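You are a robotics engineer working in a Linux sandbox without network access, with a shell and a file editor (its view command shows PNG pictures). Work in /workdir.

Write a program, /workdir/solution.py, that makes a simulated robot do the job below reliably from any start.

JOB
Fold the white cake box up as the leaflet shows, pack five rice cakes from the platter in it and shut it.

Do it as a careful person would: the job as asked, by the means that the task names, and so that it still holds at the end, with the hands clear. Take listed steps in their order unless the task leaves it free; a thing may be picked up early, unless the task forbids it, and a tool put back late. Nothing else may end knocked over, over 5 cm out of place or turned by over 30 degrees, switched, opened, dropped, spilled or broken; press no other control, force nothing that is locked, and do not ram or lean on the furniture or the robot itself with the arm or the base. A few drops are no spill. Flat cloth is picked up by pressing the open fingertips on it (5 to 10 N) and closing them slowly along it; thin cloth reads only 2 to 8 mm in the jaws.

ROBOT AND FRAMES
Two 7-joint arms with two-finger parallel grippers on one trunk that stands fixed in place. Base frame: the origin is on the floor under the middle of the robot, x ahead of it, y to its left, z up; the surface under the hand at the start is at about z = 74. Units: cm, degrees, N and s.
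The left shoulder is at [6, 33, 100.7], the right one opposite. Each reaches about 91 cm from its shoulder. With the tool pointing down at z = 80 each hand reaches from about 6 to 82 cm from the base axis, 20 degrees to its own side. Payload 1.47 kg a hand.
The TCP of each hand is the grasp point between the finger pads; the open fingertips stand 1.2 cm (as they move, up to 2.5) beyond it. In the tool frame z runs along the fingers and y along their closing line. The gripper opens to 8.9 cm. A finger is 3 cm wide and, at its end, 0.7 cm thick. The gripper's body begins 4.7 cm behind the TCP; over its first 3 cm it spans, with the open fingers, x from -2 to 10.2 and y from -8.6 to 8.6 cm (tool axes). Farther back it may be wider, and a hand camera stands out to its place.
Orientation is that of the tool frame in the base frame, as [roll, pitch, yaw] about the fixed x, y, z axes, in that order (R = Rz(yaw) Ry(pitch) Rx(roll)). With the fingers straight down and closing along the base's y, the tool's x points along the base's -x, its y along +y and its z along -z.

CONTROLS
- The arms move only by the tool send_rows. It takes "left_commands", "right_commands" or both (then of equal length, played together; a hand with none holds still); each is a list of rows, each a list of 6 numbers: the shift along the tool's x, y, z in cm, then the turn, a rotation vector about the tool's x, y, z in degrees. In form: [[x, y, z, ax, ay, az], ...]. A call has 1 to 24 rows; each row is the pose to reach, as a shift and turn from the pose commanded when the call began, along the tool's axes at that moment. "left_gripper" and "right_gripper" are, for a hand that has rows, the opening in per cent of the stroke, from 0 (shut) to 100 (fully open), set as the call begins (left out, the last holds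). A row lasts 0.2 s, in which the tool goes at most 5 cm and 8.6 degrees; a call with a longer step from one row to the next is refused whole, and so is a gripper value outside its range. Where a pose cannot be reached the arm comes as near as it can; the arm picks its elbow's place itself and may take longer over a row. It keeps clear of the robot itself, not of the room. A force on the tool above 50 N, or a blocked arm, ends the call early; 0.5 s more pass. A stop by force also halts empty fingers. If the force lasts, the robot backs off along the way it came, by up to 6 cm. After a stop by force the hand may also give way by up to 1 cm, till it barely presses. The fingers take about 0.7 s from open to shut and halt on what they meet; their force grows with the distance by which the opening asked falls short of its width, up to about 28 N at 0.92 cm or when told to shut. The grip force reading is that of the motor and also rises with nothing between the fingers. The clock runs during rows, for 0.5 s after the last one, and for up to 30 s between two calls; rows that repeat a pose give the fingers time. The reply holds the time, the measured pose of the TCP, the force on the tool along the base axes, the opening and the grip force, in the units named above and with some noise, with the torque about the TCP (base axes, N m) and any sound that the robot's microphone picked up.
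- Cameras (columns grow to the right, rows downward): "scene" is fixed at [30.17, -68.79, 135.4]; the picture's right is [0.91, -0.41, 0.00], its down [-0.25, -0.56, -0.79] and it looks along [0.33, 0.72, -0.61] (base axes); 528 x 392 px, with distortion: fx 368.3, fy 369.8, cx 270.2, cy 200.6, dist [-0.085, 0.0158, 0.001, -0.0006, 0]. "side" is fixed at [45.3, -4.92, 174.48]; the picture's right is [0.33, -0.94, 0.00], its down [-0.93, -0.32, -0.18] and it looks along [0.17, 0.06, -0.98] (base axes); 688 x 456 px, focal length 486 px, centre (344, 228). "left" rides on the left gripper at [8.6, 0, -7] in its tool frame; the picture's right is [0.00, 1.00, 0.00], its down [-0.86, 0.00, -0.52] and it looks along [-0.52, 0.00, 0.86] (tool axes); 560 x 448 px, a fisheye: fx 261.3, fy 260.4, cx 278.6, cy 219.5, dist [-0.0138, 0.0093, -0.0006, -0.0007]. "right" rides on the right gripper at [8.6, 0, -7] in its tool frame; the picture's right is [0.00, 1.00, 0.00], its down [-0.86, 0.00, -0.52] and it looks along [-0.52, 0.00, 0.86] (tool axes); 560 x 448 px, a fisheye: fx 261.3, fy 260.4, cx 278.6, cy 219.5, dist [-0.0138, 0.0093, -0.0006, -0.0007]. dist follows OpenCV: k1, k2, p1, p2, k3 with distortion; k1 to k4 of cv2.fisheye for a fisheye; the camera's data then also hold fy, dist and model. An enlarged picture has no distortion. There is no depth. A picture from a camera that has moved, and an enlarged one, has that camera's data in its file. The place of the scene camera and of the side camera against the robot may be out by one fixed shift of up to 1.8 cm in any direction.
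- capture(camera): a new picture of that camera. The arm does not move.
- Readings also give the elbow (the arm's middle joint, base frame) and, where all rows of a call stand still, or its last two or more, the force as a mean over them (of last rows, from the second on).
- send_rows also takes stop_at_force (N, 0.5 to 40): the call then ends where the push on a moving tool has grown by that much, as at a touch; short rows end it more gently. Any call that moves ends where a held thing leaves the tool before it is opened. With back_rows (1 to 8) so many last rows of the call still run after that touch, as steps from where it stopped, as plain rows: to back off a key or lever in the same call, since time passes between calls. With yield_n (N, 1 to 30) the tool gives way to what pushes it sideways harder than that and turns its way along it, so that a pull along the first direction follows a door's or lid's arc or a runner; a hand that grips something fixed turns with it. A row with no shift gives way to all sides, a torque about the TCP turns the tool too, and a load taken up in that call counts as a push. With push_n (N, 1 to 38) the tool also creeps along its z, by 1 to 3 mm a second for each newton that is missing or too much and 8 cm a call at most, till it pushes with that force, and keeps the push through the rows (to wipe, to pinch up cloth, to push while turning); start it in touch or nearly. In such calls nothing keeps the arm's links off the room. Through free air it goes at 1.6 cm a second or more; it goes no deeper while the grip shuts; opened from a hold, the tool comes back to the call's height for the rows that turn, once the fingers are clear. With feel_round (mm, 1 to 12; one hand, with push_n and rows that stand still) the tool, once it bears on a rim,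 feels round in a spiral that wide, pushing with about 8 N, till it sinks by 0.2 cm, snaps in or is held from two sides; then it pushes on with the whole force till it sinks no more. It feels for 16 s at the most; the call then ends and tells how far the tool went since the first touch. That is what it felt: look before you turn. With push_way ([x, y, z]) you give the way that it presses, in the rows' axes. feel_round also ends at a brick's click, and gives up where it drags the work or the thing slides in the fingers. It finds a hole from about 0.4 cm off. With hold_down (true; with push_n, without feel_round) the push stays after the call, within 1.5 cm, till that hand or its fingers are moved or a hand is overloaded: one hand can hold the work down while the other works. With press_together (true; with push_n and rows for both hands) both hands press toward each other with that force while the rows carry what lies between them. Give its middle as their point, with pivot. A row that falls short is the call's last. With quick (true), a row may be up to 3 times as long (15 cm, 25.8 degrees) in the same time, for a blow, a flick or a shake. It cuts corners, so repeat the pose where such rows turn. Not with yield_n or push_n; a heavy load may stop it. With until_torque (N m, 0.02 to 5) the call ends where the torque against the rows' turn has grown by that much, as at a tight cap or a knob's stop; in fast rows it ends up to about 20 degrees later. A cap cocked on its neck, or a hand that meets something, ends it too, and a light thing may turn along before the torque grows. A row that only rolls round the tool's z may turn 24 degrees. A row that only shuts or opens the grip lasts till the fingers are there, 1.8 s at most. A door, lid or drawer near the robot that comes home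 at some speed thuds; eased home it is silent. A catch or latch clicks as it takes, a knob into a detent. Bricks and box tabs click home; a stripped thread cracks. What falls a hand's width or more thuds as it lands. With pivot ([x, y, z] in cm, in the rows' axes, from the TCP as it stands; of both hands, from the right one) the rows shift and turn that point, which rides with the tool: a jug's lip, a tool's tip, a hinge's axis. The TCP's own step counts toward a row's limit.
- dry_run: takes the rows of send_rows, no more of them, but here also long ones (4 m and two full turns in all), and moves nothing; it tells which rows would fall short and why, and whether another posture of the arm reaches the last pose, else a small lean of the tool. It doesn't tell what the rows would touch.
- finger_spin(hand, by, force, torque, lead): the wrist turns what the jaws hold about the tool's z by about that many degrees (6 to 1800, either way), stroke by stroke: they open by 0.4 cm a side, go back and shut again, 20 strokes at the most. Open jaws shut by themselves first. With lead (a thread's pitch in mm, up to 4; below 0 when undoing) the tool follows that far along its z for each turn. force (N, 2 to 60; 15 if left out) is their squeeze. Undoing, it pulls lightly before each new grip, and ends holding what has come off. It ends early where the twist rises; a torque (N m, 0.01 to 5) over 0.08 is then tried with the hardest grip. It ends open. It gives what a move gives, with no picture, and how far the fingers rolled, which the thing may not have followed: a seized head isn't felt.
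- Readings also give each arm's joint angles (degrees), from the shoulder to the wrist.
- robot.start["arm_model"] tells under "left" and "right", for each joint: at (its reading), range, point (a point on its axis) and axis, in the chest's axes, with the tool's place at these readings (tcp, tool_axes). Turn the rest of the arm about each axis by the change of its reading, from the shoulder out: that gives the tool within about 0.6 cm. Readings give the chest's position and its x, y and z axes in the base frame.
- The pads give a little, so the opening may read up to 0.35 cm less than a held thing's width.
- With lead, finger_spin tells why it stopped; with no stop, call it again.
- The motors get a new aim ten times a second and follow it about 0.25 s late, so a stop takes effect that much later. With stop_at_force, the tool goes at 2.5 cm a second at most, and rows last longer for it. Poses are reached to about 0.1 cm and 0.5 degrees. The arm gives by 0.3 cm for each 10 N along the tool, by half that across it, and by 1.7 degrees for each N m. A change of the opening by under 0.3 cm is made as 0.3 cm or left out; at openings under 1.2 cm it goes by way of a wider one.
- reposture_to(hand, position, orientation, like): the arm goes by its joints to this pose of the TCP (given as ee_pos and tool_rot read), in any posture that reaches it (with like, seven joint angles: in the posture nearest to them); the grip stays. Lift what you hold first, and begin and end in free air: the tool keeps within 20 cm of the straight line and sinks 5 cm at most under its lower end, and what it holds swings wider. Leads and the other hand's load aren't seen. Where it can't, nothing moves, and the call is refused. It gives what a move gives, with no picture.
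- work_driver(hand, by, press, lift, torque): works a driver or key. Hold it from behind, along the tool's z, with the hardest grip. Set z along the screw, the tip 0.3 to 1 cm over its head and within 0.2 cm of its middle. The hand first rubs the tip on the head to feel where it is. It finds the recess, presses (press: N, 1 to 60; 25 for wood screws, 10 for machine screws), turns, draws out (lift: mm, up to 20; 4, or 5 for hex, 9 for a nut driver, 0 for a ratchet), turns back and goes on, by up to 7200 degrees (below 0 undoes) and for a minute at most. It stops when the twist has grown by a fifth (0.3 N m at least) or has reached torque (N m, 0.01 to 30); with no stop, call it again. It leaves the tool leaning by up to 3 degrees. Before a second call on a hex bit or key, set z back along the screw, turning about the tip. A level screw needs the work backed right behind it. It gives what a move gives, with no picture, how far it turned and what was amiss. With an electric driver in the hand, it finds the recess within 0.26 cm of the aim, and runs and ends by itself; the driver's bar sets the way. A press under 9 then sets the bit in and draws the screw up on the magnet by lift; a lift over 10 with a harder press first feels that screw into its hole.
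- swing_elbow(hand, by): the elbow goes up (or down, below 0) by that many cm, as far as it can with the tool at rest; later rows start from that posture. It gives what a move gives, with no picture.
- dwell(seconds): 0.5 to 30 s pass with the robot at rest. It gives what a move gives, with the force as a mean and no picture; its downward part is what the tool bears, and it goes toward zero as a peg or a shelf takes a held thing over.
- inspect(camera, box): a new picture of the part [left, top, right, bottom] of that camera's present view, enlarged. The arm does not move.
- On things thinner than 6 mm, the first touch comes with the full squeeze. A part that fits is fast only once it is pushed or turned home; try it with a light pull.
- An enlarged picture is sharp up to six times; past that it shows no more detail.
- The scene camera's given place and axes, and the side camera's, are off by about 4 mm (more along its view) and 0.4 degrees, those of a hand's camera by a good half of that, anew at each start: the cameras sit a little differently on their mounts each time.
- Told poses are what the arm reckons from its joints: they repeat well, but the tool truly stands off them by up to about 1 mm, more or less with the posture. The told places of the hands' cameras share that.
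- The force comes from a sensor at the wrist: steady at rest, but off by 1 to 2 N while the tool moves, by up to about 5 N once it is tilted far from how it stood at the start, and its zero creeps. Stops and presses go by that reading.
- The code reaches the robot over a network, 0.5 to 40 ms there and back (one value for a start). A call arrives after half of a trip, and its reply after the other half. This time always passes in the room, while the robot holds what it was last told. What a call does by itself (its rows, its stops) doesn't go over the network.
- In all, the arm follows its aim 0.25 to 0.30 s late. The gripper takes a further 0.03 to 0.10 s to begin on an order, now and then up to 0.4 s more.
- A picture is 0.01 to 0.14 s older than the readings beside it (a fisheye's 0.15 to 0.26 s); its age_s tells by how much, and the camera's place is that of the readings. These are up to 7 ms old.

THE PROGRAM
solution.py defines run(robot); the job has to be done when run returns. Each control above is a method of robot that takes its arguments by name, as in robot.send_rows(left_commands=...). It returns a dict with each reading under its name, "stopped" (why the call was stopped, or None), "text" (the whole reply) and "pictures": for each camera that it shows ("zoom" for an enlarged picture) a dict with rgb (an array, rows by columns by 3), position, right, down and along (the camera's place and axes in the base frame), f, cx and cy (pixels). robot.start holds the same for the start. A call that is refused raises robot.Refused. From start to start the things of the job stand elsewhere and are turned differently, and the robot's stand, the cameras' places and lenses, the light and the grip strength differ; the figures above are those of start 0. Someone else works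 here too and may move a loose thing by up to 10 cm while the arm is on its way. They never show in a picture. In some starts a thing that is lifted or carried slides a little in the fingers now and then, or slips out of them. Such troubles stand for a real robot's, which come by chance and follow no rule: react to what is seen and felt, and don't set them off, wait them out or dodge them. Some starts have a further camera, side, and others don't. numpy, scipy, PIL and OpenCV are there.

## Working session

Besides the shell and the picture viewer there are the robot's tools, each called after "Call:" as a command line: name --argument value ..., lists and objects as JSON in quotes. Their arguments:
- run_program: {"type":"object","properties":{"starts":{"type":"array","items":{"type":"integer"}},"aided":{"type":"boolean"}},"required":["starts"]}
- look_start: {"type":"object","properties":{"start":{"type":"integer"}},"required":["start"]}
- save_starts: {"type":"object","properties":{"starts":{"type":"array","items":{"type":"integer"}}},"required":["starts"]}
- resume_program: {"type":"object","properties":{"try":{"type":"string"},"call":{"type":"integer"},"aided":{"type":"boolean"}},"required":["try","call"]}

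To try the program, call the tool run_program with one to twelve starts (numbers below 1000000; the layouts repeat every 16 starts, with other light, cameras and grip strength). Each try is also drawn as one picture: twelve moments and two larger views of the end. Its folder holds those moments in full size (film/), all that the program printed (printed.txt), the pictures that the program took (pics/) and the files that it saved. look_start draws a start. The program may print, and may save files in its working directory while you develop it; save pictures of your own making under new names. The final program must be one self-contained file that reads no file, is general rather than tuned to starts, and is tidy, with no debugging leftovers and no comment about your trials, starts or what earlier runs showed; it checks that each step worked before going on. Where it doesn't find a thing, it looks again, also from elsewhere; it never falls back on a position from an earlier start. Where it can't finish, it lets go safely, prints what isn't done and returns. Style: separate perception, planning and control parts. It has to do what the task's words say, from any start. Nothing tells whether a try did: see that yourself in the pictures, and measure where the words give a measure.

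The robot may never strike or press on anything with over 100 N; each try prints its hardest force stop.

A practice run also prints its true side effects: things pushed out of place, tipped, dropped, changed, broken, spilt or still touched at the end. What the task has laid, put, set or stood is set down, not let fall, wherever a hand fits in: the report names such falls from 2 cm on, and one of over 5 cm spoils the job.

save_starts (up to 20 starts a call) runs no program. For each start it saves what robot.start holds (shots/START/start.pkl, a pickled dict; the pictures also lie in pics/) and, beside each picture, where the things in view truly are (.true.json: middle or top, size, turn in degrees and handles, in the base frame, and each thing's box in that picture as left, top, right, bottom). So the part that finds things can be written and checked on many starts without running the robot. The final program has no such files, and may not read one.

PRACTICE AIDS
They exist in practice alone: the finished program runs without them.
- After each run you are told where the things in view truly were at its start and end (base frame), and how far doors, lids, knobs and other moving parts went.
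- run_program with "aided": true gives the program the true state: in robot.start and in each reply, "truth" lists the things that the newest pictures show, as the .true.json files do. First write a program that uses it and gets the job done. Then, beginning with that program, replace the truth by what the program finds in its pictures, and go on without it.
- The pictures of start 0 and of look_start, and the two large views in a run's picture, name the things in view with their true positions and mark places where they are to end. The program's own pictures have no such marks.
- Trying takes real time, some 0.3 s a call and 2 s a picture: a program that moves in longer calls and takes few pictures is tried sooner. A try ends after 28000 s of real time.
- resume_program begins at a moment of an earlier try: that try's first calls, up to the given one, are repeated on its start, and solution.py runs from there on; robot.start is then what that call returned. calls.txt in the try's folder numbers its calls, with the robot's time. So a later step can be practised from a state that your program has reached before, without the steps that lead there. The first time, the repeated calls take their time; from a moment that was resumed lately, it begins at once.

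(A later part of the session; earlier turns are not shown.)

```bash
cd /workdir; ls; ls src dev; wc -l src/*; cat src/00_geometry.py src/10_box.py src/15_arm.py
```

```text
dev
pics
runs
sheet.py
shots
solution.py
src
start0
dev:
arm.py
box.py
cam.py
e1.py
e10.py
e11.py
e12.py
e13.py
e14.py
e15.py
e16.py
e17.py
e2.py
e3.py
e4.py
e5.py
e6.py
e7.py
e8.py
e9.py
grid.py
lib.py
mk
mont.py
ops.py
ops2.py
rect.py
t1.py
t2.py
top.py
tv.py

src:
00_geometry.py
10_box.py
15_arm.py
20_perception.py
30_planning.py
   85 src/00_geometry.py
  127 src/10_box.py
   92 src/15_arm.py
  277 src/20_perception.py
  400 src/30_planning.py
  981 total
"""Fold a one-piece cake box, pack five rice cakes from the platter in it and shut it.

The file has five parts: geometry, the models of the box and the arms, perception,
planning and control.  Lengths are in cm, angles in degrees and forces in N.
"""
import itertools
from typing import NamedTuple

import cv2
import numpy as np
from scipy import ndimage, signal
from scipy.optimize import least_squares
from scipy.spatial.distance import cdist
from scipy.spatial.transform import Rotation

# ======================================================================================
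# Geometry
# ======================================================================================

X, Y, Z = np.eye(3)


class Setback(Exception):
    """A move or a step did not go as planned."""


def vec(*values):
    return np.array(values, float)


def norm(v):
    return np.linalg.norm(v, axis=-1)


def unit(v):
    return v / norm(v)[..., None]


def cos(degrees):
    return np.cos(np.radians(degrees))


def sin(degrees):
    return np.sin(np.radians(degrees))


def bearing(v):
    return np.degrees(np.arctan2(v[1], v[0]))


def heading(degrees):
    return vec(cos(degrees), sin(degrees), 0)


def wrap(degrees):
    return (degrees + 180) % 360 - 180


def rotation(vector):
    """The matrix of a rotation vector given in degrees."""
    return cv2.Rodrigues(np.radians(vector).astype(float))[0]


def rotation_vector(matrix):
    return Rotation.from_matrix(matrix).as_rotvec(degrees=True)


def along_polygon(corners, step):
    """Points at most `step` apart round a closed polygon."""
    sides = zip(corners, np.roll(corners, -1, 0))
    return np.vstack([np.linspace(a, b, int(norm(b - a) / step) + 1, endpoint=False) for a, b in sides])


class Pose(NamedTuple):
    p: np.ndarray
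    R: np.ndarray

    def shifted(self, by):
        return Pose(self.p + by, self.R)

    def turned(self, about, vector):
        turn = rotation(vector)
        return Pose(about + turn @ (self.p - about), turn @ self.R)


# ======================================================================================
# Model of the box
#
# Box frame: origin on the table under the middle of the floor, x to the box's right,
# y towards the lid, z up.  Panel outlines are given for the flat blank.
# ======================================================================================

CARD = 0.3                # thickness of the card
SIDE_X = 8.65             # creases of the side walls
END_Y = 8.15              # creases of the front and the back wall
WALL = 4.82               # height of the walls, from crease to crease
WALL_TOP = 0.66           # strip between the front wall and the inner wall
INNER = 4.67              # height of the inner wall
WING_X = 8.25             # creases of the lid's wings
LID = 15.28               # length of the lid
TUCK = 3.9                # width of the wings and of the flap
EAR_Y = 7.85              # creases of the ears
EAR = {-1: 5.95, 1: 5.45}  # length of the front (-1) and the back (1) ears
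RIM_Z = WALL + CARD       # top of the finished tray
FRONT_Y = -END_Y + WALL_TOP / 2   # middle of the finished, double front wall
FLAP_Y = END_Y + WALL + LID

CAKES = 5
CAKE_WIDTH = 4.4
CAKE_HEIGHT = 2.2
PLATTER_HEIGHT = 1.0
CAKE_PLACES = [(-4.3, 3.7), (4.3, 3.7), (-4.3, -2.7), (4.3, -2.7), (0.0, 0.5)]


class Panel(NamedTuple):
    parent: str           # the panel that it hangs on
    hinge: np.ndarray     # a point of its crease
    out: np.ndarray       # direction from the crease into the panel
    outline: np.ndarray


def build_panels():
    def panel(parent, hinge, out, outline):
        return Panel(parent, vec(*hinge, CARD / 2), out, np.array(outline, float))

    def mirrored(half):
        return half + [(-x, y) for x, y in reversed(half)]

    top, inner, edge = -END_Y - WALL, -END_Y - WALL - WALL_TOP, -END_Y - WALL - WALL_TOP - INNER
    back = END_Y + WALL
    panels = {
        "floor": panel(None, (0, 0), X, mirrored([(SIDE_X, -END_Y), (SIDE_X, END_Y)])),
        "front": panel("floor", (0, -END_Y), -Y, mirrored([(8.8, -END_Y), (8.8, top)])),
        "top": panel("front", (0, top), -Y, mirrored([(8.4, top), (8.4, inner)])),
        "inner": panel("top", (0, inner), -Y, mirrored(
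            [(8.35, inner), (8.1, edge), (6.5, edge), (6.3, edge - 0.35), (3.2, edge - 0.35), (3.0, edge)])),
        "back": panel("floor", (0, END_Y), Y, mirrored([(SIDE_X, END_Y), (SIDE_X, back)])),
        "lid": panel("back", (0, back), Y, mirrored([(WING_X, back), (WING_X, FLAP_Y)])),
        "flap": panel("lid", (0, FLAP_Y), Y, mirrored([(7.7, FLAP_Y), (6.55, FLAP_Y + TUCK)])),
    }
    wing = [(8.25, 13.55), (9.0, 13.75), (9.8, 14.3), (10.6, 15.15), (11.4, 16.4),
            (12.15, 17.95), (12.15, 26.1), (8.25, 27.5)]
    for s in (1, -1):
        side = [(SIDE_X, -EAR_Y), (13.45, -EAR_Y), (13.45, EAR_Y), (SIDE_X, EAR_Y)]
        panels["side", s] = panel("floor", (s * SIDE_X, 0), s * X, np.multiply(side, (s, 1)))
        panels["wing", s] = panel("lid", (s * WING_X, 22), s * X, np.multiply(wing, (s, 1)))
        for end in (1, -1):
            tip = EAR_Y + EAR[end]
            ear = [(8.95, EAR_Y), (8.95, tip), (12.2, tip), (13.25, tip - 2), (13.25, EAR_Y)]
            panels["ear", s, end] = panel(("side", s), (0, end * EAR_Y), end * Y, np.multiply(ear, (s, end)))
    return panels


PANELS = build_panels()


def lineage(name):
    """A panel and all that it hangs on, up to the floor."""
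    return [name] + lineage(PANELS[name].parent) if name else []


class Box:
    """Where the box lies and how far each of its creases is folded."""

    def __init__(self, place, table, angles=()):
        self.place = np.array(place, float)      # x, y and yaw in the base frame
        self.table = table
        self.angles = {**dict.fromkeys(PANELS, 0.0), **dict(angles)}

    def at(self, place):
        return Box(place, self.table, self.angles)

    def folded(self, angles):
        return Box(self.place, self.table, {**self.angles, **angles})

    @property
    def axes(self):
        return rotation(Z * self.place[2])

    @property
    def origin(self):
        return vec(*self.place[:2], self.table)

    def to_base(self, points):
        return self.origin + points @ self.axes.T

    def to_box(self, points):
        return (points - self.origin) @ self.axes

    def pose(self, pose):
        return Pose(self.to_base(pose.p), self.axes @ pose.R)

    def corners(self, name, height=CARD / 2):
        """A panel's outline in the box frame; `height` 0 gives its outer face, CARD its inner."""
        outline = PANELS[name].outline
        points = np.column_stack([outline, np.full(len(outline), height)])
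        for link in lineage(name):
            if self.angles[link]:
                hinge, axis = PANELS[link].hinge, np.cross(PANELS[link].out, Z)
                points = hinge + (points - hinge) @ rotation(axis * self.angles[link]).T
        return points

    def edge_points(self, step=1.0):
        """Points along the edges of all panels, in the box frame."""
        return np.vstack([along_polygon(self.corners(name), step) for name in PANELS])

    def distance_to(self, other):
        """How far the floor's corners lie from those of another box."""
        corners = self.corners("floor")
        return norm(self.to_base(corners) - other.to_base(corners)).max()


# ======================================================================================
# Model of the arms
# ======================================================================================

HANDS = ("left", "right")
OTHER = {"left": "right", "right": "left"}
SHOULDER = {"left": vec(6, 33, 100.7), "right": vec(6, -33, 100.7)}
UPPER_ARM, FOREARM, WRIST_OFFSET, HAND_LENGTH = 29.77, 35.12, 7.6, 24.7
STROKE = 8.9              # widest opening of the gripper
FINGER_WIDTH, FINGER_THICKNESS = 3.0, 0.62


def finger_reach(opening):
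    """How far the fingertips stand beyond the TCP."""
    return float(np.interp(opening, [0, 1.5, 3, 4.5, 6, 7.5, 8.9], [2.43, 2.52, 2.5, 2.37, 2.13, 1.77, 1.27]))


def pointing_down(camera, lean=0.0, towards=X):
    """Tool axes: fingers down, the camera on the given side, the wrist leaning some way."""
    upright = np.column_stack([camera, np.cross(-Z, camera), -Z])
    return rotation(np.cross(Z, towards) * lean) @ upright


def tips_at(point, R, opening=0.0):
    """The pose that puts the middle between the fingertips at a point."""
    return Pose(point - R[:, 2] * finger_reach(opening), R)


def pad_at(point, R, opening, side):
    """The pose that puts the end of the pad of the finger on the given side at a point."""
    return tips_at(point - R[:, 1] * np.sign(R[:, 1] @ side) * opening / 2, R, opening)


def lowest_at(point, R):
    """The pose that puts the lowest part of the shut fingertips at a point."""
    corner = vec(FINGER_WIDTH / 2, FINGER_THICKNESS, 0) * np.sign(np.round(R[2], 2))
    return tips_at(point + R @ corner, R)


def hand_spheres(opening):
    """Spheres (x, y, z, radius) that fill the gripper and its camera, in the tool frame."""
    tip, half = finger_reach(opening), opening / 2
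    one_side = [(x, half + 0.31, tip - z, 0.6) for z in (0.6, 1.9, 3.3) for x in (-1, 1)]
    one_side += [(0, half + 1, tip - 2.8, 1), (0, 2.6 + 0.44 * opening, tip - 4.6, 1.1),
                 (0, 4 + 0.38 * opening, tip - 6.4, 1.2), (0, 2.6, -7.4, 2.8), (0, 2, -10, 3.4),
                 (0, 1.8, -13, 3.7), (-4.2, 2.2, -10, 2.1)]
    return np.vstack([one_side, np.multiply(one_side, (1, -1, 1, 1)), [(8.8, 0, -7.9, 2.2), (5, 0, -11, 2)]])


class Postures:
    """How an arm stands, elbow up, at each of some tool poses."""

    def __init__(self, hand, poses, opening=0.0):
        p, R = np.array([pose.p for pose in poses]), np.array([pose.R for pose in poses])
        shoulder, fingers, camera = SHOULDER[hand], R[:, :, 2], R[:, :, 0]

        def dot(a, b):
            return np.sum(a * b, -1, keepdims=True)

        top = p - HAND_LENGTH * fingers
        forearm = unit(top - shoulder)
        for _ in range(4):
            outward = unit(forearm - fingers * dot(forearm, fingers))
            wrist = top - WRIST_OFFSET * outward
            stretch = norm(wrist - shoulder)[:, None]
            line = (wrist - shoulder) / stretch
            up = unit(Z - line * line[:, 2:])
            span = np.minimum(stretch, UPPER_ARM + FOREARM - 0.1)
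            foot = (span ** 2 + UPPER_ARM ** 2 - FOREARM ** 2) / (2 * span)
            self.elbow = shoulder + line * foot + up * np.sqrt(np.maximum(UPPER_ARM ** 2 - foot ** 2, 0))
            chord = unit(wrist - self.elbow)
            forearm = 0.975 * chord - 0.221 * np.cross(np.cross(line, up), chord)
        self.roll = np.degrees(np.arctan2(-dot(np.cross(outward, camera), fingers), dot(outward, camera)))[:, 0]
        self.stretch = stretch[:, 0]
        self.ease = np.minimum((64.5 - self.stretch) * 0.7, (170 - abs(self.roll)) / 8)

        def limb(a, b, count, radius):
            centres = np.linspace(a, b, count, axis=1)
            return np.concatenate([centres, np.full((len(p), count, 1), radius)], -1)

        gripper = np.tile(hand_spheres(opening), (len(p), 1, 1))
        gripper[..., :3] = p[:, None] + gripper[..., :3] @ R.transpose(0, 2, 1)
        self.spheres = np.concatenate([gripper, limb(top, p - 15 * fingers, 4, 4.5), limb(wrist, top, 3, 5),
                                       limb(wrist - 34.25 * forearm, wrist, 10, 5)], 1)

    def gap_to(self, spheres):
        """For each pose, the least gap between the arm and some other spheres."""
        own, others = self.spheres.reshape(-1, 4), spheres.reshape(-1, 4)
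        gaps = (cdist(own[:, :3], others[:, :3]) - others[:, 3]).min(1) - own[:, 3]
        return gaps.reshape(len(self.spheres), -1).min(1)
```

```bash
cd /workdir; cat src/20_perception.py
```

```text
# ======================================================================================
# Perception
#
# The card is told from the table by its tint, which shadows and sun leave nearly alone.
# ======================================================================================

NOMINAL_TABLE = 74.0
WOOD_TINT = 0.19          # by how much the table is warmer than the card
CELL = 0.5                # of the maps of the table
MAP_X, MAP_Y = np.arange(0, 110, CELL), np.arange(-75, 60, CELL)


def map_points(height):
    x, y = np.meshgrid(MAP_X, MAP_Y, indexing="ij")
    return np.dstack([x, y, np.full(x.shape, height)])


def map_index(points):
    return (points[..., :2] - (MAP_X[0], MAP_Y[0])) / CELL


def fill(mask, polygon, value=1):
    cv2.fillPoly(mask, [np.round(np.clip(polygon, -2000, 2000) * 16).astype(np.int32)], value, shift=4)


def grow(mask, radius):
    size = 2 * int(round(radius)) + 1
    return cv2.dilate(mask.astype(np.uint8), cv2.getStructuringElement(cv2.MORPH_ELLIPSE, (size, size))) > 0


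class View:
    """The picture of a hand's fisheye camera, with what the robot hides masked out."""

    def __init__(self, hand, picture, robot_spheres, mount):
        self.hand = hand
        self.mount = mount    # how the camera truly sits: shift and turn in its own axes
        self.centre = np.array(picture["position"], float)
        self.axes = np.array([picture[key] for key in ("right", "down", "along")], float)
        self.focal, self.middle = vec(picture["f"], picture["fy"]), vec(picture["cx"], picture["cy"])
        self.distortion = np.array(picture["dist"], float)
        self.rgb = cv2.GaussianBlur(picture["rgb"].astype(np.float32), (0, 0), 0.6)
        red, green, blue = cv2.split(self.rgb)
        self.clear = self.clear_part(robot_spheres)
        self.tint = (red - blue) / (red + blue + 10)
        wood = self.tint[(self.clear > 0) & (self.tint > 0.13) & (red > green)]
        self.tint -= (np.median(wood) if wood.size > 500 else 0.22) - WOOD_TINT
        self.purple = ((blue + red) / 2 - green) / (blue + green + 10) > 0.09
        self.purple &= (blue > 1.2 * green + 3) & (self.clear > 0)
        self.green = (green > 1.08 * red + 3) & (green > 1.08 * blue + 3)

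    def clear_part(self, spheres):
        rows, columns = np.indices(self.rgb.shape[:2])
        inside = np.hypot(columns - self.middle[0], rows - self.middle[1]) < 1.06 * self.focal[0]
        inside &= rows < self.middle[1] + 0.58 * self.focal[1]
        hidden = (~inside | grow(self.rgb.max(-1) < 28, 1)).astype(np.uint8)
        for *centre, radius in spheres:
            sight = np.array(centre) - self.centre
            if norm(sight) > radius + 2.5 and unit(sight) @ self.axes[2] > -0.2:
                u = unit(np.cross(sight, (0.1, 0.2, 1)))
                turns = np.arange(0, 360, 30)[:, None]
                ring = cos(turns) * u + sin(turns) * np.cross(unit(sight), u)
                fill(hidden, self.project(centre + ring * (radius * 1.12 + 0.15)))
        return (1 - hidden).astype(np.float32)

    def project(self, points, mount=None):
        mount = self.mount if mount is None else mount
        seen = ((points - self.centre) @ self.axes.T - mount[:3]) @ rotation(mount[3:])
        across = norm(seen[..., :2]) + 1e-9
        angle = np.arctan2(across, seen[..., 2])
        bent = 1 + np.polyval([*self.distortion[::-1], 0], np.minimum(angle, 1.4) ** 2)
        return self.middle + self.focal * seen[..., :2] * (angle * bent / across)[..., None]

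    def sample(self, image, pixels):
        at = np.atleast_2d(pixels[..., 0]).astype(np.float32), np.atleast_2d(pixels[..., 1]).astype(np.float32)
        return cv2.remap(image.astype(np.float32), *at, cv2.INTER_LINEAR).reshape(pixels.shape[:-1])

    def from_above(self, image, height):
        """An image of this view laid on the map, and which cells of the map it shows."""
        points = map_points(height)
        pixels = self.project(points)
        steep = (self.centre[2] - height) > 0.4 * norm(points - self.centre)
        return self.sample(image, pixels), (self.sample(self.clear, pixels) > 0.99) & steep

    def face(self, box, name):
        """The outline, in the box frame, of that face of a panel that is turned to the camera."""
        outer, inner = box.corners(name, 0), box.corners(name, CARD)
        return inner if (box.to_box(self.centre) - inner[0]) @ (inner[0] - outer[0]) > 0 else outer

    def silhouette(self, box):
        mask = np.zeros(self.clear.shape, np.uint8)
        for name in PANELS:
            fill(mask, self.project(box.to_base(along_polygon(self.face(box, name), 1.0))))
        return mask

    def shadow_map(self, box):
        """The cells of the map that the box covers or hides from this camera."""
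        mask = np.zeros((len(MAP_X), len(MAP_Y)), np.uint8)
        for name in PANELS:
            rays = box.to_base(box.corners(name)) - self.centre
            cast = self.centre + rays * ((box.table - self.centre[2]) / np.minimum(rays[:, 2:], -2))
            fill(mask, map_index(cast)[:, ::-1])
        return mask > 0


class Edges(NamedTuple):
    """Points of the box's outline and where one view shows them."""
    view: View
    points: np.ndarray    # in the box frame
    pixels: np.ndarray
    normals: np.ndarray   # in the picture, in cm for each pixel
    sought: int


def find_edges(view, box, reach, unsure):
    """Look for the step from card to table within `reach` of the box's expected outline."""
    points, tangents = [], []
    for name in PANELS:
        corners = view.face(box, name)
        for a, b in zip(corners, np.roll(corners, -1, 0)):
            loose = set(lineage(name)) & set(unsure)
            if norm(b - a) > 0.7 and (not loose or (max(a[2], b[2]) < CARD + 0.1 and box.angles[name] > 45)):
                count = max(1, int(norm(b - a) / 0.5) - 1)
                points.append(np.linspace(a, b, count + 2)[1:-1])
                tangents.append(np.tile(unit(b - a), (count, 1)))
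    points, tangents = np.vstack(points), np.vstack(tangents)
    pixels = view.project(box.to_base(points))
    normals = unit(view.project(box.to_base(points + 0.1 * tangents)) - pixels + 1e-9)[:, ::-1] * (1, -1)
    scale = view.focal[0] / norm(box.to_base(points) - view.centre)
    mask = view.silhouette(box)
    ahead, behind = (view.sample(mask, pixels + s * normals * (2 + 0.2 * scale[:, None])) for s in (1, -1))
    normals *= np.where(ahead > behind, -1, 1)[:, None]
    keep = (abs(ahead - behind) > 0.9) & (view.sample(view.clear, pixels) > 0.99)
    points, pixels, normals, scale = points[keep], pixels[keep], normals[keep], scale[keep]
    if not len(points):
        return Edges(view, points, pixels, normals, 0)

    steps = np.arange(-34, 34.1, 0.5)
    profile = pixels[:, None] + steps[:, None] * normals[:, None]
    tint, blue = view.sample(view.tint, profile), view.sample(view.rgb[..., 2], profile)
    inner, outer = (ndimage.uniform_filter1d(np.roll(tint, shift, 1), 5, axis=1) for shift in (6, -6))
    usable = ndimage.minimum_filter1d(view.sample(view.clear, profile), 17, axis=1) > 0.99
    usable &= abs(steps) < np.clip(reach * scale, 3, 29)[:, None]
    usable &= (inner < 0.4 * WOOD_TINT) & (outer - inner > 0.4 * WOOD_TINT)
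    fall = -ndimage.gaussian_filter1d(np.log(blue + 10), 1.2, axis=1, order=1)
    rows, best = np.arange(len(points)), np.argmax(np.where(usable, fall, -1), 1).clip(1, len(steps) - 2)
    before, peak, after = (fall[rows, best + k] for k in (-1, 0, 1))
    found = usable[rows, best] & (peak > 0.015) & (peak >= before) & (peak >= after)
    offset = steps[best] + 0.25 * (after - before) / np.maximum(2 * peak - before - after, 1e-6)
    seen = pixels + offset[:, None] * normals
    return Edges(view, points[found], seen[found], (normals / scale[:, None])[found], len(points))


def misfit(edges, box, mount=None):
    """How far, in cm, the box's outline lies from the edges that were seen."""
    return np.sum((edges.view.project(box.to_base(edges.points), mount) - edges.pixels) * edges.normals, 1)


def fit_box(views, box, unsure=(), reaches=(1.0, 0.5, 0.3)):
    """Refine the box's place; also gives how many edge points agree and what share they are."""
    guess = box.place
    for reach in reaches:
        found = [find_edges(view, box, reach, unsure) for view in views]

        def residuals(place):
            return np.concatenate([misfit(edges, box.at(place)) for edges in found]
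                                  + [(place - guess) * (0.1, 0.1, 0.1)])

        box = box.at(least_squares(residuals, box.place, loss="cauchy", f_scale=reach / 4).x)
    agreeing = sum(np.sum(abs(misfit(edges, box)) < 0.2) for edges in found)
    return box, agreeing, agreeing / max(1, sum(edges.sought for edges in found))


def calibrate(views, box):
    """From views of the flat blank, find the table's height and how the cameras truly sit."""
    def unpack(values):
        return Box(values[:3], values[3]), dict(zip(HANDS, values[4:].reshape(2, 6)))

    values = np.concatenate([box.place, [box.table], np.zeros(12)])
    for reach in (1.0, 0.5, 0.3):
        found = [find_edges(view, box, reach, ()) for view in views]

        def residuals(values):
            trial, mounts = unpack(values)
            return np.concatenate([misfit(edges, trial, mounts[edges.view.hand]) for edges in found]
                                  + [values[4:] * 0.2] * 8 + [[(values[3] - NOMINAL_TABLE) * 0.3]] * 8)

        values = least_squares(residuals, values, loss="soft_l1", f_scale=reach / 4).x
        box, mounts = unpack(values)
        for view in views:
            view.mount = mounts[view.hand]
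    return box, mounts


def search_box(views, box, yaws, radius):
    """The box's rough place: the best match of its silhouette within a radius and some yaws."""
    evidence = []
    for view in views:
        tint, shown = view.from_above(view.tint, box.table)
        coloured = view.from_above(view.green | view.purple, box.table)[0]
        evidence.append(np.clip(1 - 2 * np.maximum(tint / WOOD_TINT, coloured), -1, 1) * shown)
    if not any(box.angles.values()):
        views, evidence = views[:1], [sum(evidence)]
    i, j = np.round(map_index(box.origin)).astype(int)
    half = int(40 / CELL)
    anchor = map_points(0)[i, j, :2]
    near = norm(map_points(0)[..., :2] - anchor) <= radius
    best_score, best = -np.inf, box
    for yaw in yaws:
        score = 0
        for view, card in zip(views, evidence):
            shape = np.pad(view.shadow_map(box.at([*anchor, yaw])), half)[i:i + 2 * half + 1, j:j + 2 * half + 1]
            rim = shape & grow(~shape, 4)
            template = 0.15 * shape + rim - 1.0 * (grow(shape, 4) & ~shape)
            score = score + signal.fftconvolve(card, template[::-1, ::-1], "same")
        a, b = np.unravel_index(np.argmax(np.where(near, score, -np.inf)), near.shape)
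        if score[a, b] > best_score:
            best_score, best = score[a, b], box.at([MAP_X[a], MAP_Y[b], yaw])
    return best


class Site:
    """A map of the table: where it is free, and how high things stand on it."""

    def __init__(self, views, box):
        self.table = box.table
        wood = green = covered = np.zeros((len(MAP_X), len(MAP_Y)), bool)
        for view in views:
            tint, shown = view.from_above(view.tint, box.table)
            coloured, shown_higher = view.from_above(view.green | view.purple, box.table + PLATTER_HEIGHT)
            wood = wood | (shown & (tint > 0.55 * WOOD_TINT))
            green = green | (shown_higher & (coloured > 0.5))
            covered = covered | view.shadow_map(box)
        self.platter = self.largest(ndimage.binary_fill_holes(ndimage.binary_opening(green, iterations=2)))
        self.platter = grow(self.platter, 1.0 / CELL)
        wood = self.largest(ndimage.binary_opening(wood | covered | self.platter, iterations=2))
        wood = ndimage.binary_fill_holes(wood)
        before_table = ~np.maximum.accumulate(wood, 0) & wood.any(0)
        blocked = ~(ndimage.binary_closing(wood, iterations=3) | grow(before_table, 2))
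        self.height = np.minimum(1.5 * CELL * ndimage.distance_transform_edt(blocked), 35)
        self.height[self.platter] = PLATTER_HEIGHT + CAKE_HEIGHT
        blocked |= self.platter
        self.room = CELL * (ndimage.distance_transform_edt(~blocked) - ndimage.distance_transform_edt(blocked))
        self.support = CELL * ndimage.distance_transform_edt(~before_table)

    @staticmethod
    def largest(mask):
        labels, count = ndimage.label(mask)
        return labels == 1 + np.argmax(np.bincount(labels.ravel())[1:]) if count else mask

    @staticmethod
    def read(layer, points):
        return ndimage.map_coordinates(layer, np.moveaxis(map_index(points), -1, 0), order=1, mode="nearest")

    def headroom(self, postures, ignored=0.0):
        """For each pose, how far the arm stays above the things taller than `ignored`."""
        spheres = postures.spheres
        height = self.read(self.height, spheres)
        height[height < ignored + 0.05] = 0
        gaps = spheres[..., 2] - spheres[..., 3] - self.table - height
        return np.where((height > 0) | (spheres[..., 3] > 1), gaps, np.inf).min(1)


def find_cakes(view, height):
    """Middles of the cakes in a view, taking them to stand on a surface at that height."""
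    level = height + 0.6 * CAKE_HEIGHT
    purple = ndimage.binary_fill_holes(ndimage.binary_closing(view.purple, iterations=2))
    share, shown = view.from_above(purple, level)
    labels, count = ndimage.label(share > 0.3)
    points, cakes = map_points(level), []
    for label in range(1, count + 1):
        blob = labels == label
        area = share[blob].sum() * CELL ** 2 / (np.pi * CAKE_WIDTH ** 2 / 4)
        if 0.5 < area < 1.9 and shown[grow(blob, 1)].all():
            cakes.append(vec(*np.average(points[blob], 0, share[blob])[:2], height))
    return cakes
```

```bash
cd /workdir; cat src/30_planning.py
```

```text
# ======================================================================================
# Planning
#
# First the fingers' paths for each kind of fold, in the box frame; then the choice of
# hands, places and routes.
# ======================================================================================

HOVER = 7.0               # a hand waits this far back along its fingers
FOLDING_PLACE = vec(47, -12, 180)   # where both arms reach the walls well
CLOSING_PLACE = vec(47, -3, 180)    # and where they reach the lid well
LOOKOUT = {"left": Pose(vec(44, 24, 100), pointing_down(Y)),
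           "right": Pose(vec(44, -42, 100), pointing_down(-Y))}


def hover(pose, distance=HOVER):
    return pose.shifted(-distance * pose.R[:, 2])


class EdgeFold:
    """Paths of a pad that lifts a flat panel by its edge and bends it over."""

    WIDE, NARROW, TILT = 6.0, 2.5, 4.5

    def __init__(self, name, width, flip):
        self.name, self.width = name, width
        self.hinge, self.out = PANELS[name].hinge * (1, 1, 0), PANELS[name].out
        self.camera = flip * np.cross(self.out, Z)
        self.opening = self.WIDE
        self.start = self.pad(width + 0.8, 0.8)

    def pad(self, distance, height, opening=WIDE, tilt=TILT, side=1):
        R = pointing_down(self.camera, tilt, self.out)
        return pad_at(self.hinge + self.out * distance + Z * height, R, opening, side * self.out)

    def lifting(self, overtravel, top):
        arc = [(self.width * cos(a), self.width * sin(a) + 0.1) for a in np.linspace(3, top, 14)]
        return [self.pad(d - overtravel, z) for d, z in [(self.width, 0.2), *arc]]

    def releasing(self):
        return [self.pad(self.width + 0.6, z) for z in (0.6 * self.width, 0.2)]

    def raising(self):
        path = [(0.77, 0.04), (0.71, 0.17), (0.6, 0.33), (0.46, 0.46), (0.25, 0.48), (0.1, 0.5)]
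        return [self.pad(d * self.width, z * self.width) for d, z in path]

    def bending(self, angle):
        arm = self.width - 0.95
        return self.pad(arm * cos(angle) + CARD / 2 * sin(angle),
                        arm * sin(angle) + CARD / 2 * (1 - cos(angle)), self.NARROW)

    def keys(self):
        wide = [hover(self.start), self.start, *self.lifting(1.2, 44)[::7], self.raising()[-1]]
        return [(wide, self.WIDE), ([self.bending(a) for a in (110, 150)], self.NARROW)]


class RollOver(EdgeFold):
    """Paths that stand the front wall up and roll the inner wall over the ears."""

    STRADDLE = 4.7

    def __init__(self, flip):
        super().__init__("front", WALL + WALL_TOP + INNER, flip)

    def curling(self):
        path = [(5.8, 5.8), (3.8, 6.8), (1.5, 7.3), (-1, 7.2), (-3.2, 6.2)]
        return [self.pad(d, z, tilt=min(14, 8 + 3 * k)) for k, (d, z) in enumerate(path)]

    def letting_go(self):
        return [self.pad(d, z, tilt=14) for d, z in ((-1, 7.2), (1.5, 7.4), (5, 7.6), (6.5, 9.5), (13, 9.5))]

    def straddling(self):
        path = [(6.8, 6.5), (3.8, 7), (1.5, 7.5), (-1, 7.3), (-3.2, 6.3)]
        return [self.pad(d, z, self.STRADDLE, 30, -1) for d, z in path]

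    def rolling(self):
        """Poses and openings that keep one finger behind the wall and turn the inner wall down."""
        steps = []
        for angle, tilt in ((0, 30), (20, 22), (40, 12), (55, 5)):
            d = -WALL_TOP * sin(45 + angle / 2) - 3.4 * cos(angle) - CARD / 2 * sin(angle)
            z = WALL + CARD / 2 + WALL_TOP * cos(45 + angle / 2) - 3.4 * sin(angle) + CARD / 2 * cos(angle)
            opening = (CARD / 2 - d) / cos(tilt)
            steps.append((self.pad(d, z, opening, tilt, -1), opening))
        return steps

    def pinch(self, height, opening):
        """Jaws over the double wall, with the outer finger on its outside."""
        return self.pad(CARD / 2, height, opening, 0)

    def keys(self):
        wide = [hover(self.start), self.start, *self.curling()[::2], self.letting_go()[-1]]
        return [(wide, self.WIDE), (self.straddling()[::2], self.STRADDLE), ([self.pinch(0.9, 3)], 3)]


class EarFold:
    """Paths of open jaws that sweep an ear in and press it over, against its side wall."""

    OPENING, PEAK = 4.2, 148

    def __init__(self, side, end, flip):
        self.side, self.end, self.R = side, end, pointing_down(flip * Y)
        self.opening = self.OPENING
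        self.start = self.jaws(16, 12.3)
        self.pressing = 0.45 + EAR[end] * sin(self.PEAK)

    def jaws(self, across, along, opening=OPENING):
        return pad_at(vec(self.side * across, self.end * along, 2), self.R, opening, self.side * X)

    def sweeping(self):
        return [self.jaws(10.1, 12.3), self.jaws(10.1, 8), self.jaws(8.85, 6.5), self.pressed(self.OPENING)]

    def pressed(self, opening):
        return self.jaws(8.85, 8.3 - 0.8 * EAR[self.end], opening)

    def keys(self):
        return [([hover(self.start), self.start, *self.sweeping(), hover(self.pressed(3))], self.OPENING)]


class FlapLift:
    """Paths of a hand that takes the lid by its flap and lifts it off the table."""

    def __init__(self, flip):
        self.R = pointing_down(flip * X)
        self.opening = 5.5
        self.start = tips_at(vec(0, FLAP_Y + 1, 1.6), self.R, self.opening)

    def raised(self, angle):
        grip = tips_at(vec(0, FLAP_Y, 1.6), self.R)
        return grip.turned(PANELS["flap"].hinge, X * (-10 - 0.6 * angle)).turned(PANELS["back"].hinge, X * angle)

    def keys(self):
        return [([hover(self.start), self.start], self.opening), ([self.raised(a) for a in (30, 55)], 0)]


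class LidPush:
    """Paths of the hand behind the lid: one finger pushes the lid, the other backs the wall."""

    FORK, LEAN = 8.0, 50

    def __init__(self, flip):
        self.camera = flip * X
        self.opening = 0.0
        self.start = self.finger(FLAP_Y + 4, 3, self.LEAN, 0)

    def finger(self, y, z, lean, opening):
        return pad_at(vec(0, y, z), pointing_down(self.camera, lean, Y), opening, -Y)

    def standing_up(self):
        arc = [(10, 19.5), (20, 19), (30, 19), (40, 19), (50, 19), (60, 19), (70, 18.5), (80, 17), (88, 15)]
        return [self.finger(END_Y + r * cos(a), r * sin(a), self.LEAN, 0) for a, r in arc]

    def lowering(self, slope):
        """The pose that holds the lid at that angle over the tray."""
        arm = np.interp(slope, [0, 15, 45, 60, 92], [7.7, 7.5, 7.1, 7.3, 10])
        ahead, up = arm * cos(slope) - CARD / 2 * sin(slope), arm * sin(slope) + CARD / 2 * (1 + cos(slope))
        lean = min(self.LEAN, bearing(vec(ahead + 0.2, up + 0.8)))
        return self.finger(END_Y - ahead, WALL + up, lean, self.FORK)

    def keys(self):
        return [([self.start, *self.standing_up()[::4]], 0), ([self.lowering(a) for a in (92, 45, 0)], self.FORK)]


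class FlapTuck:
    """Paths of the hand before the box: it holds the tray down and tucks the flap in."""

    def __init__(self, flip):
        self.R = pointing_down(flip * X, 27, -Y)
        self.opening = 0.0
        self.start = lowest_at(vec(0, FRONT_Y, RIM_Z + 0.4), self.R)

    def corner(self, y, z):
        """The pose that puts the fingertips' rear edge there."""
        return tips_at(vec(0, y, z) - self.R[:, 1] * np.sign(self.R[1, 1]) * FINGER_THICKNESS, self.R)

    def aside(self):
        return [self.corner(FRONT_Y + 0.3, RIM_Z + 1.7), self.corner(FRONT_Y - 6, RIM_Z + 2.5)]

    def tucking(self, slope, angle):
        """The pose that holds the flap folded by `angle` when the lid has that slope."""
        way = slope - angle
        return self.corner(END_Y - LID * cos(slope) - 2.3 * cos(way) + CARD / 2 * sin(way),
                           WALL + CARD / 2 + LID * sin(slope) + 2.3 * sin(way) + CARD / 2 * cos(way))

    def above_flap(self, slope):
        return [self.corner(FRONT_Y - 6, 13.5), self.tucking(slope, 25).shifted(Z * 2)]

    def keys(self):
        return [([hover(self.start), self.start, *self.aside(), *self.above_flap(22)], 0)]


class Pinch:
    """Jaws that take a standing wall, to slide the box by it."""

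    def __init__(self, name, flip):
        out = PANELS[name].out
        wall = vec(0, FRONT_Y, 2.2) if name == "front" else vec(*PANELS[name].hinge[:2], 2.0)
        self.R = pointing_down(flip * np.cross(out, Z))
        self.opening = 4.0
        self.start = tips_at(wall + 0.3 * out * (name != "front"), self.R, self.opening)
        self.grip = tips_at(wall, self.R)

    def keys(self):
        return [([hover(self.start), self.start], self.opening)]


class Planner:
    """Chooses hands, poses and routes that keep the arms in reach and clear."""

    def __init__(self, site):
        self.site = site

    @staticmethod
    def box_spheres(box):
        """Small spheres over those parts of the box that stand up from the table."""
        points = [vec(0, 0, -100)[None]]
        for name in PANELS:
            corners = box.corners(name)
            middle = corners.mean(0)
            for size in (1, 0.75, 0.5, 0.25) if name == "lid" else (1,):
                points.append(along_polygon(middle + size * (corners - middle), 1.2))
        points = np.vstack(points)
        points = box.to_base(points[abs(points[:, 2]) > 0.8])
        return np.column_stack([points, np.full(len(points), CARD / 2)])

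    def margin(self, postures):
        """For each pose, how far it stays from the arm's limits and the things on the table."""
        return np.minimum(postures.ease, 2 * self.site.headroom(postures))

    def sweep(self, hand, task, box):
        """The least margin of a hand over a task's key poses, and the room that it takes."""
        postures = [Postures(hand, [box.pose(pose) for pose in poses], opening) for poses, opening in task.keys()]
        margin = min(min(self.margin(each).min(), 4) - 0.002 * abs(each.roll).max() for each in postures)
        return margin, np.vstack([each.spheres for each in postures])

    def choose_hand(self, box, tasks, hands=HANDS):
        return max(itertools.product(hands, tasks), key=lambda option: self.sweep(*option, box)[0])

    def choose_pair(self, box, rear_tasks, front_tasks):
        """A hand for the lid with its task, and the other hand's task at the front wall."""
        def margin(option):
            hand, rear, front = option
            return min(self.sweep(hand, rear, box)[0], self.sweep(OTHER[hand], front, box)[0])
        return max(itertools.product(HANDS, rear_tasks, front_tasks), key=margin)

    def choose_team(self, box, tasks, spot):
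        """The working hand, its task, the pose of the other hand pressing on a spot, and their margin."""
        stances = [(lean, pointing_down(heading(camera), lean, heading(towards)))
                   for lean in (0, 14, 27) for towards in range(0, 360, 45 if lean else 360)
                   for camera in range(0, 360, 30)]
        holds = [lowest_at(vec(*spot, CARD + 0.4), R) for _, R in stances]
        awkward = 0.02 * np.array([lean for lean, _ in stances])
        walls, best = self.box_spheres(box), None
        for hand in HANDS:
            down, up = (Postures(OTHER[hand], [box.pose(hover(hold, back)) for hold in holds]) for back in (0, HOVER))
            own = np.min([self.margin(down), self.margin(up), 2 * down.gap_to(walls) + 1], 0)
            for task in tasks:
                margin, room = self.sweep(hand, task, box)
                if best and margin < best[3]:
                    continue
                score = np.minimum(np.min([own, down.gap_to(room), up.gap_to(room) + 0.5], 0), margin)
                score = score - awkward - 0.002 * abs(down.roll)
                if not best or score.max() > best[3]:
                    best = hand, task, holds[np.argmax(score)], score.max()
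        return best

    def work_place(self, box, wanted):
        """The free place nearest to the wanted one, with the whole box on the table."""
        outline = box.at([0, 0, wanted[2]]).to_base(box.edge_points(2.0))
        shifts = np.array(list(itertools.product(np.arange(-6, 6.1, 0.5), np.arange(-16, 10.1, 0.5), [0])))
        points = outline + (shifts + wanted * (1, 1, 0))[:, None]
        lack = np.maximum(3.5 - self.site.read(self.site.room, points).min(1), 0)
        lack += np.maximum(2.5 - self.site.read(self.site.support, points).min(1), 0)
        return wanted + shifts[np.argmin(norm(shifts) + 5 * lack)]

    def slide(self, box, goal, pinches):
        """A hand, its pinch and the places through which it slides the box to a goal."""
        goal = vec(*goal[:2], box.place[2] + wrap(goal[2] - box.place[2]))
        outline, travel = box.edge_points(1.5), goal - box.place
        ways = []
        for dx, dy, share in itertools.product(range(-12, 13, 4), range(-16, 17, 4), (0.1, 0.5, 0.9)):
            via = box.place + travel * (0.5, 0.5, share) + (dx, dy, 0)
            places = np.vstack([np.linspace(box.place, via, 12), np.linspace(via, goal, 12)[1:]])
            points = np.array([box.at(place).to_base(outline) for place in places])
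            room = np.minimum(self.site.read(self.site.room, points), points[..., 0] - 13).min(1)
            length = norm(np.diff(places[:, :2], axis=0)).sum() + 10 * abs(share - 0.5)
            ways.append((0.05 * length + np.sum(np.maximum(2.5 - room, 0) ** 2), places))
        best = None
        for (cost, places), hand, pinch in itertools.product(sorted(ways, key=lambda way: way[0])[:25], HANDS, pinches):
            postures = Postures(hand, [box.at(place).pose(pinch.grip) for place in places])
            margin = min(self.margin(postures).min(), self.sweep(hand, pinch, box)[0])
            cost += 5 * max(2 - margin, 0) ** 2 + 1000 * (abs(np.diff(postures.roll)).max() > 90)
            if not best or cost < best[0]:
                best = cost, hand, pinch, places
        return best[1:]

    @staticmethod
    def crossing(hand, start, goal, roll):
        """Poses between two poses that roll the wrist, now at `roll`, the way it can go."""
        def outward(p, tilt):
            return bearing(p - SHOULDER[hand] + 22 * rotation(tilt)[:, 2])

        def split(pose):
            axis = np.cross(-Z, pose.R[:, 2])
            tilt = axis / max(norm(axis), 1e-9) * np.degrees(np.arccos(np.clip(-pose.R[2, 2], -1, 1)))
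            return tilt, wrap(bearing(rotation(-tilt) @ pose.R[:, 0]) - outward(pose.p, tilt))

        (tilt0, roll0), (tilt1, roll1) = split(start), split(goal)
        roll0 += 360 * round((roll - roll0) / 360)
        count = int(max(abs(roll1 - roll0) / 7, norm(goal.p - start.p) / 3, norm(tilt1 - tilt0) / 4)) + 1
        poses = []
        for share in np.arange(1, count + 1) / count:
            p, tilt = start.p + share * (goal.p - start.p), tilt0 + share * (tilt1 - tilt0)
            camera = heading(outward(p, tilt) + roll0 + share * (roll1 - roll0))
            poses.append(Pose(p, rotation(tilt) @ pointing_down(camera)))
        return poses

    def route(self, hand, start, goal, roll, opening, other, walls):
        """The cost, the least gap and the poses of the best way up, over and down to a goal."""
        options = []
        for height in (0, 12, 16, 21, 27, 33):
            up, over = (pose.shifted(Z * max(0, self.site.table + height - pose.p[2])) for pose in (start, goal))
            poses = [start.shifted(rise) for rise in np.linspace(0, up.p - start.p, 4)[1:] if rise[2] > 0]
            poses += self.crossing(hand, up, over, roll)
            poses += [goal.shifted(rise) for rise in np.linspace(over.p - goal.p, 0, 4)[1:] if over.p[2] > goal.p[2]]
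            postures = Postures(hand, poses, opening)
            gaps = np.min([postures.gap_to(other), postures.gap_to(walls), self.site.headroom(postures)], 0)
            reach = (64.5 - postures.stretch).min()
            cost = np.sum(np.maximum(2 - gaps, 0) ** 2) + 10 * max(1 - reach, 0) ** 2 + 0.03 * len(poses)
            options.append((cost, gaps.min(), poses))
        return min(options, key=lambda option: option[0])

    def routes(self, box, poses, rolls, openings, goals):
        """Legs (hand, poses) that bring the hands to their goals, one hand at a time."""
        direct = [list(order) for order in itertools.permutations(goals.items())]
        detours = [[(hand, LOOKOUT[hand])] + order for hand in HANDS for order in direct if order[0][0] != hand]
        walls, best = self.box_spheres(box), None
        for order in direct + detours:
            now, rolled, legs, total, least = dict(poses), dict(rolls), [], 0, np.inf
            for hand, goal in order:
                other = Postures(OTHER[hand], [now[OTHER[hand]]], openings[OTHER[hand]]).spheres
                cost, gap, way = self.route(hand, now[hand], goal, rolled[hand], openings[hand], other, walls)
                now[hand], rolled[hand] = goal, 0
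                legs, total, least = legs + [(hand, way)], total + cost + 1, min(least, gap)
            if not best or total < best[0]:
                best = total, least, legs
        return best[1:]

    @staticmethod
    def cake_grip(cake, R):
        return tips_at(cake + Z * (0.7 + FINGER_WIDTH / 4 * abs(R[2, 0])), R, CAKE_WIDTH)

    @staticmethod
    def cake_room(pose, opening, others):
        """How far the fingers of a grip stay from the other cakes."""
        if not len(others):
            return np.inf
        tips = [pose.p + pose.R @ (x, y * (opening / 2 + FINGER_THICKNESS), 2) for x in (-1.5, 0, 1.5) for y in (-1, 1)]
        return cdist(np.array(tips)[:, :2], np.array(others)[:, :2]).min() - CAKE_WIDTH / 2

    def cake_place(self, box, packed):
        """A free place on the box's floor: one of the neat ones if possible."""
        spare = list(itertools.product(np.arange(-5, 5.1, 0.5), np.arange(-3.4, 4.4, 0.5)))

        def room(place):
            point = box.to_base(vec(*place, CARD))
            fingers = self.cake_room(self.cake_grip(point, box.axes @ pointing_down(X)), 5, packed)
            return min([fingers + 0.3] + [norm((point - cake)[:2]) - CAKE_WIDTH for cake in packed])

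        return next((place for place in CAKE_PLACES if room(place) > 0.2), None) or max(spare, key=room)

    def cake_move(self, box, cake, others, place):
        """The hand, its axes at the cake and its axes in the box frame at the place."""
        best = None
        for hand, lean in itertools.product(HANDS, (0, 15, -15, 30, -30)):
            grips = [pointing_down(heading(a), lean, heading(a)) for a in range(0, 360, 20)]
            poses = [self.cake_grip(cake, R) for R in grips]
            down, up = (Postures(hand, [hover(pose, back) for pose in poses], 6.5) for back in (0, HOVER))
            room = [3 * self.cake_room(pose, 6.5, others) for pose in poses]
            leaflet = self.site.headroom(down, PLATTER_HEIGHT + CAKE_HEIGHT)
            score = np.min([down.ease, up.ease, room, 2 * leaflet, 2 * down.gap_to(self.box_spheres(box))], 0)
            for flip in (1, -1):
                R = pointing_down(flip * X, lean, flip * X)
                there = Postures(hand, [box.pose(self.cake_grip(vec(*place, CARD), R))])
                total = np.minimum(np.minimum(score, there.ease[0]), 3)
                total = total - 0.05 * abs(lean) - 0.004 * abs(down.roll - there.roll[0])
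                if not best or total.max() > best[0]:
                    best = total.max(), hand, grips[np.argmax(total)], R
        return best[1:]

    def carrying(self, hand, box, start, goal, roll):
        """Poses that carry a cake from its grip to its place, as low as the way allows."""
        def at_height(pose, height):
            return pose.shifted(Z * (goal.p[2] - CARD + height - pose.p[2]))

        poses = []
        for pose in [start, *self.crossing(hand, start, goal, roll)]:
            near = np.all(abs(box.to_box(pose.p)[:2]) < vec(SIDE_X, END_Y) + 8)
            poses.append(at_height(pose, RIM_Z + 0.9 if near else PLATTER_HEIGHT + CAKE_HEIGHT + 0.9))
        return poses
```

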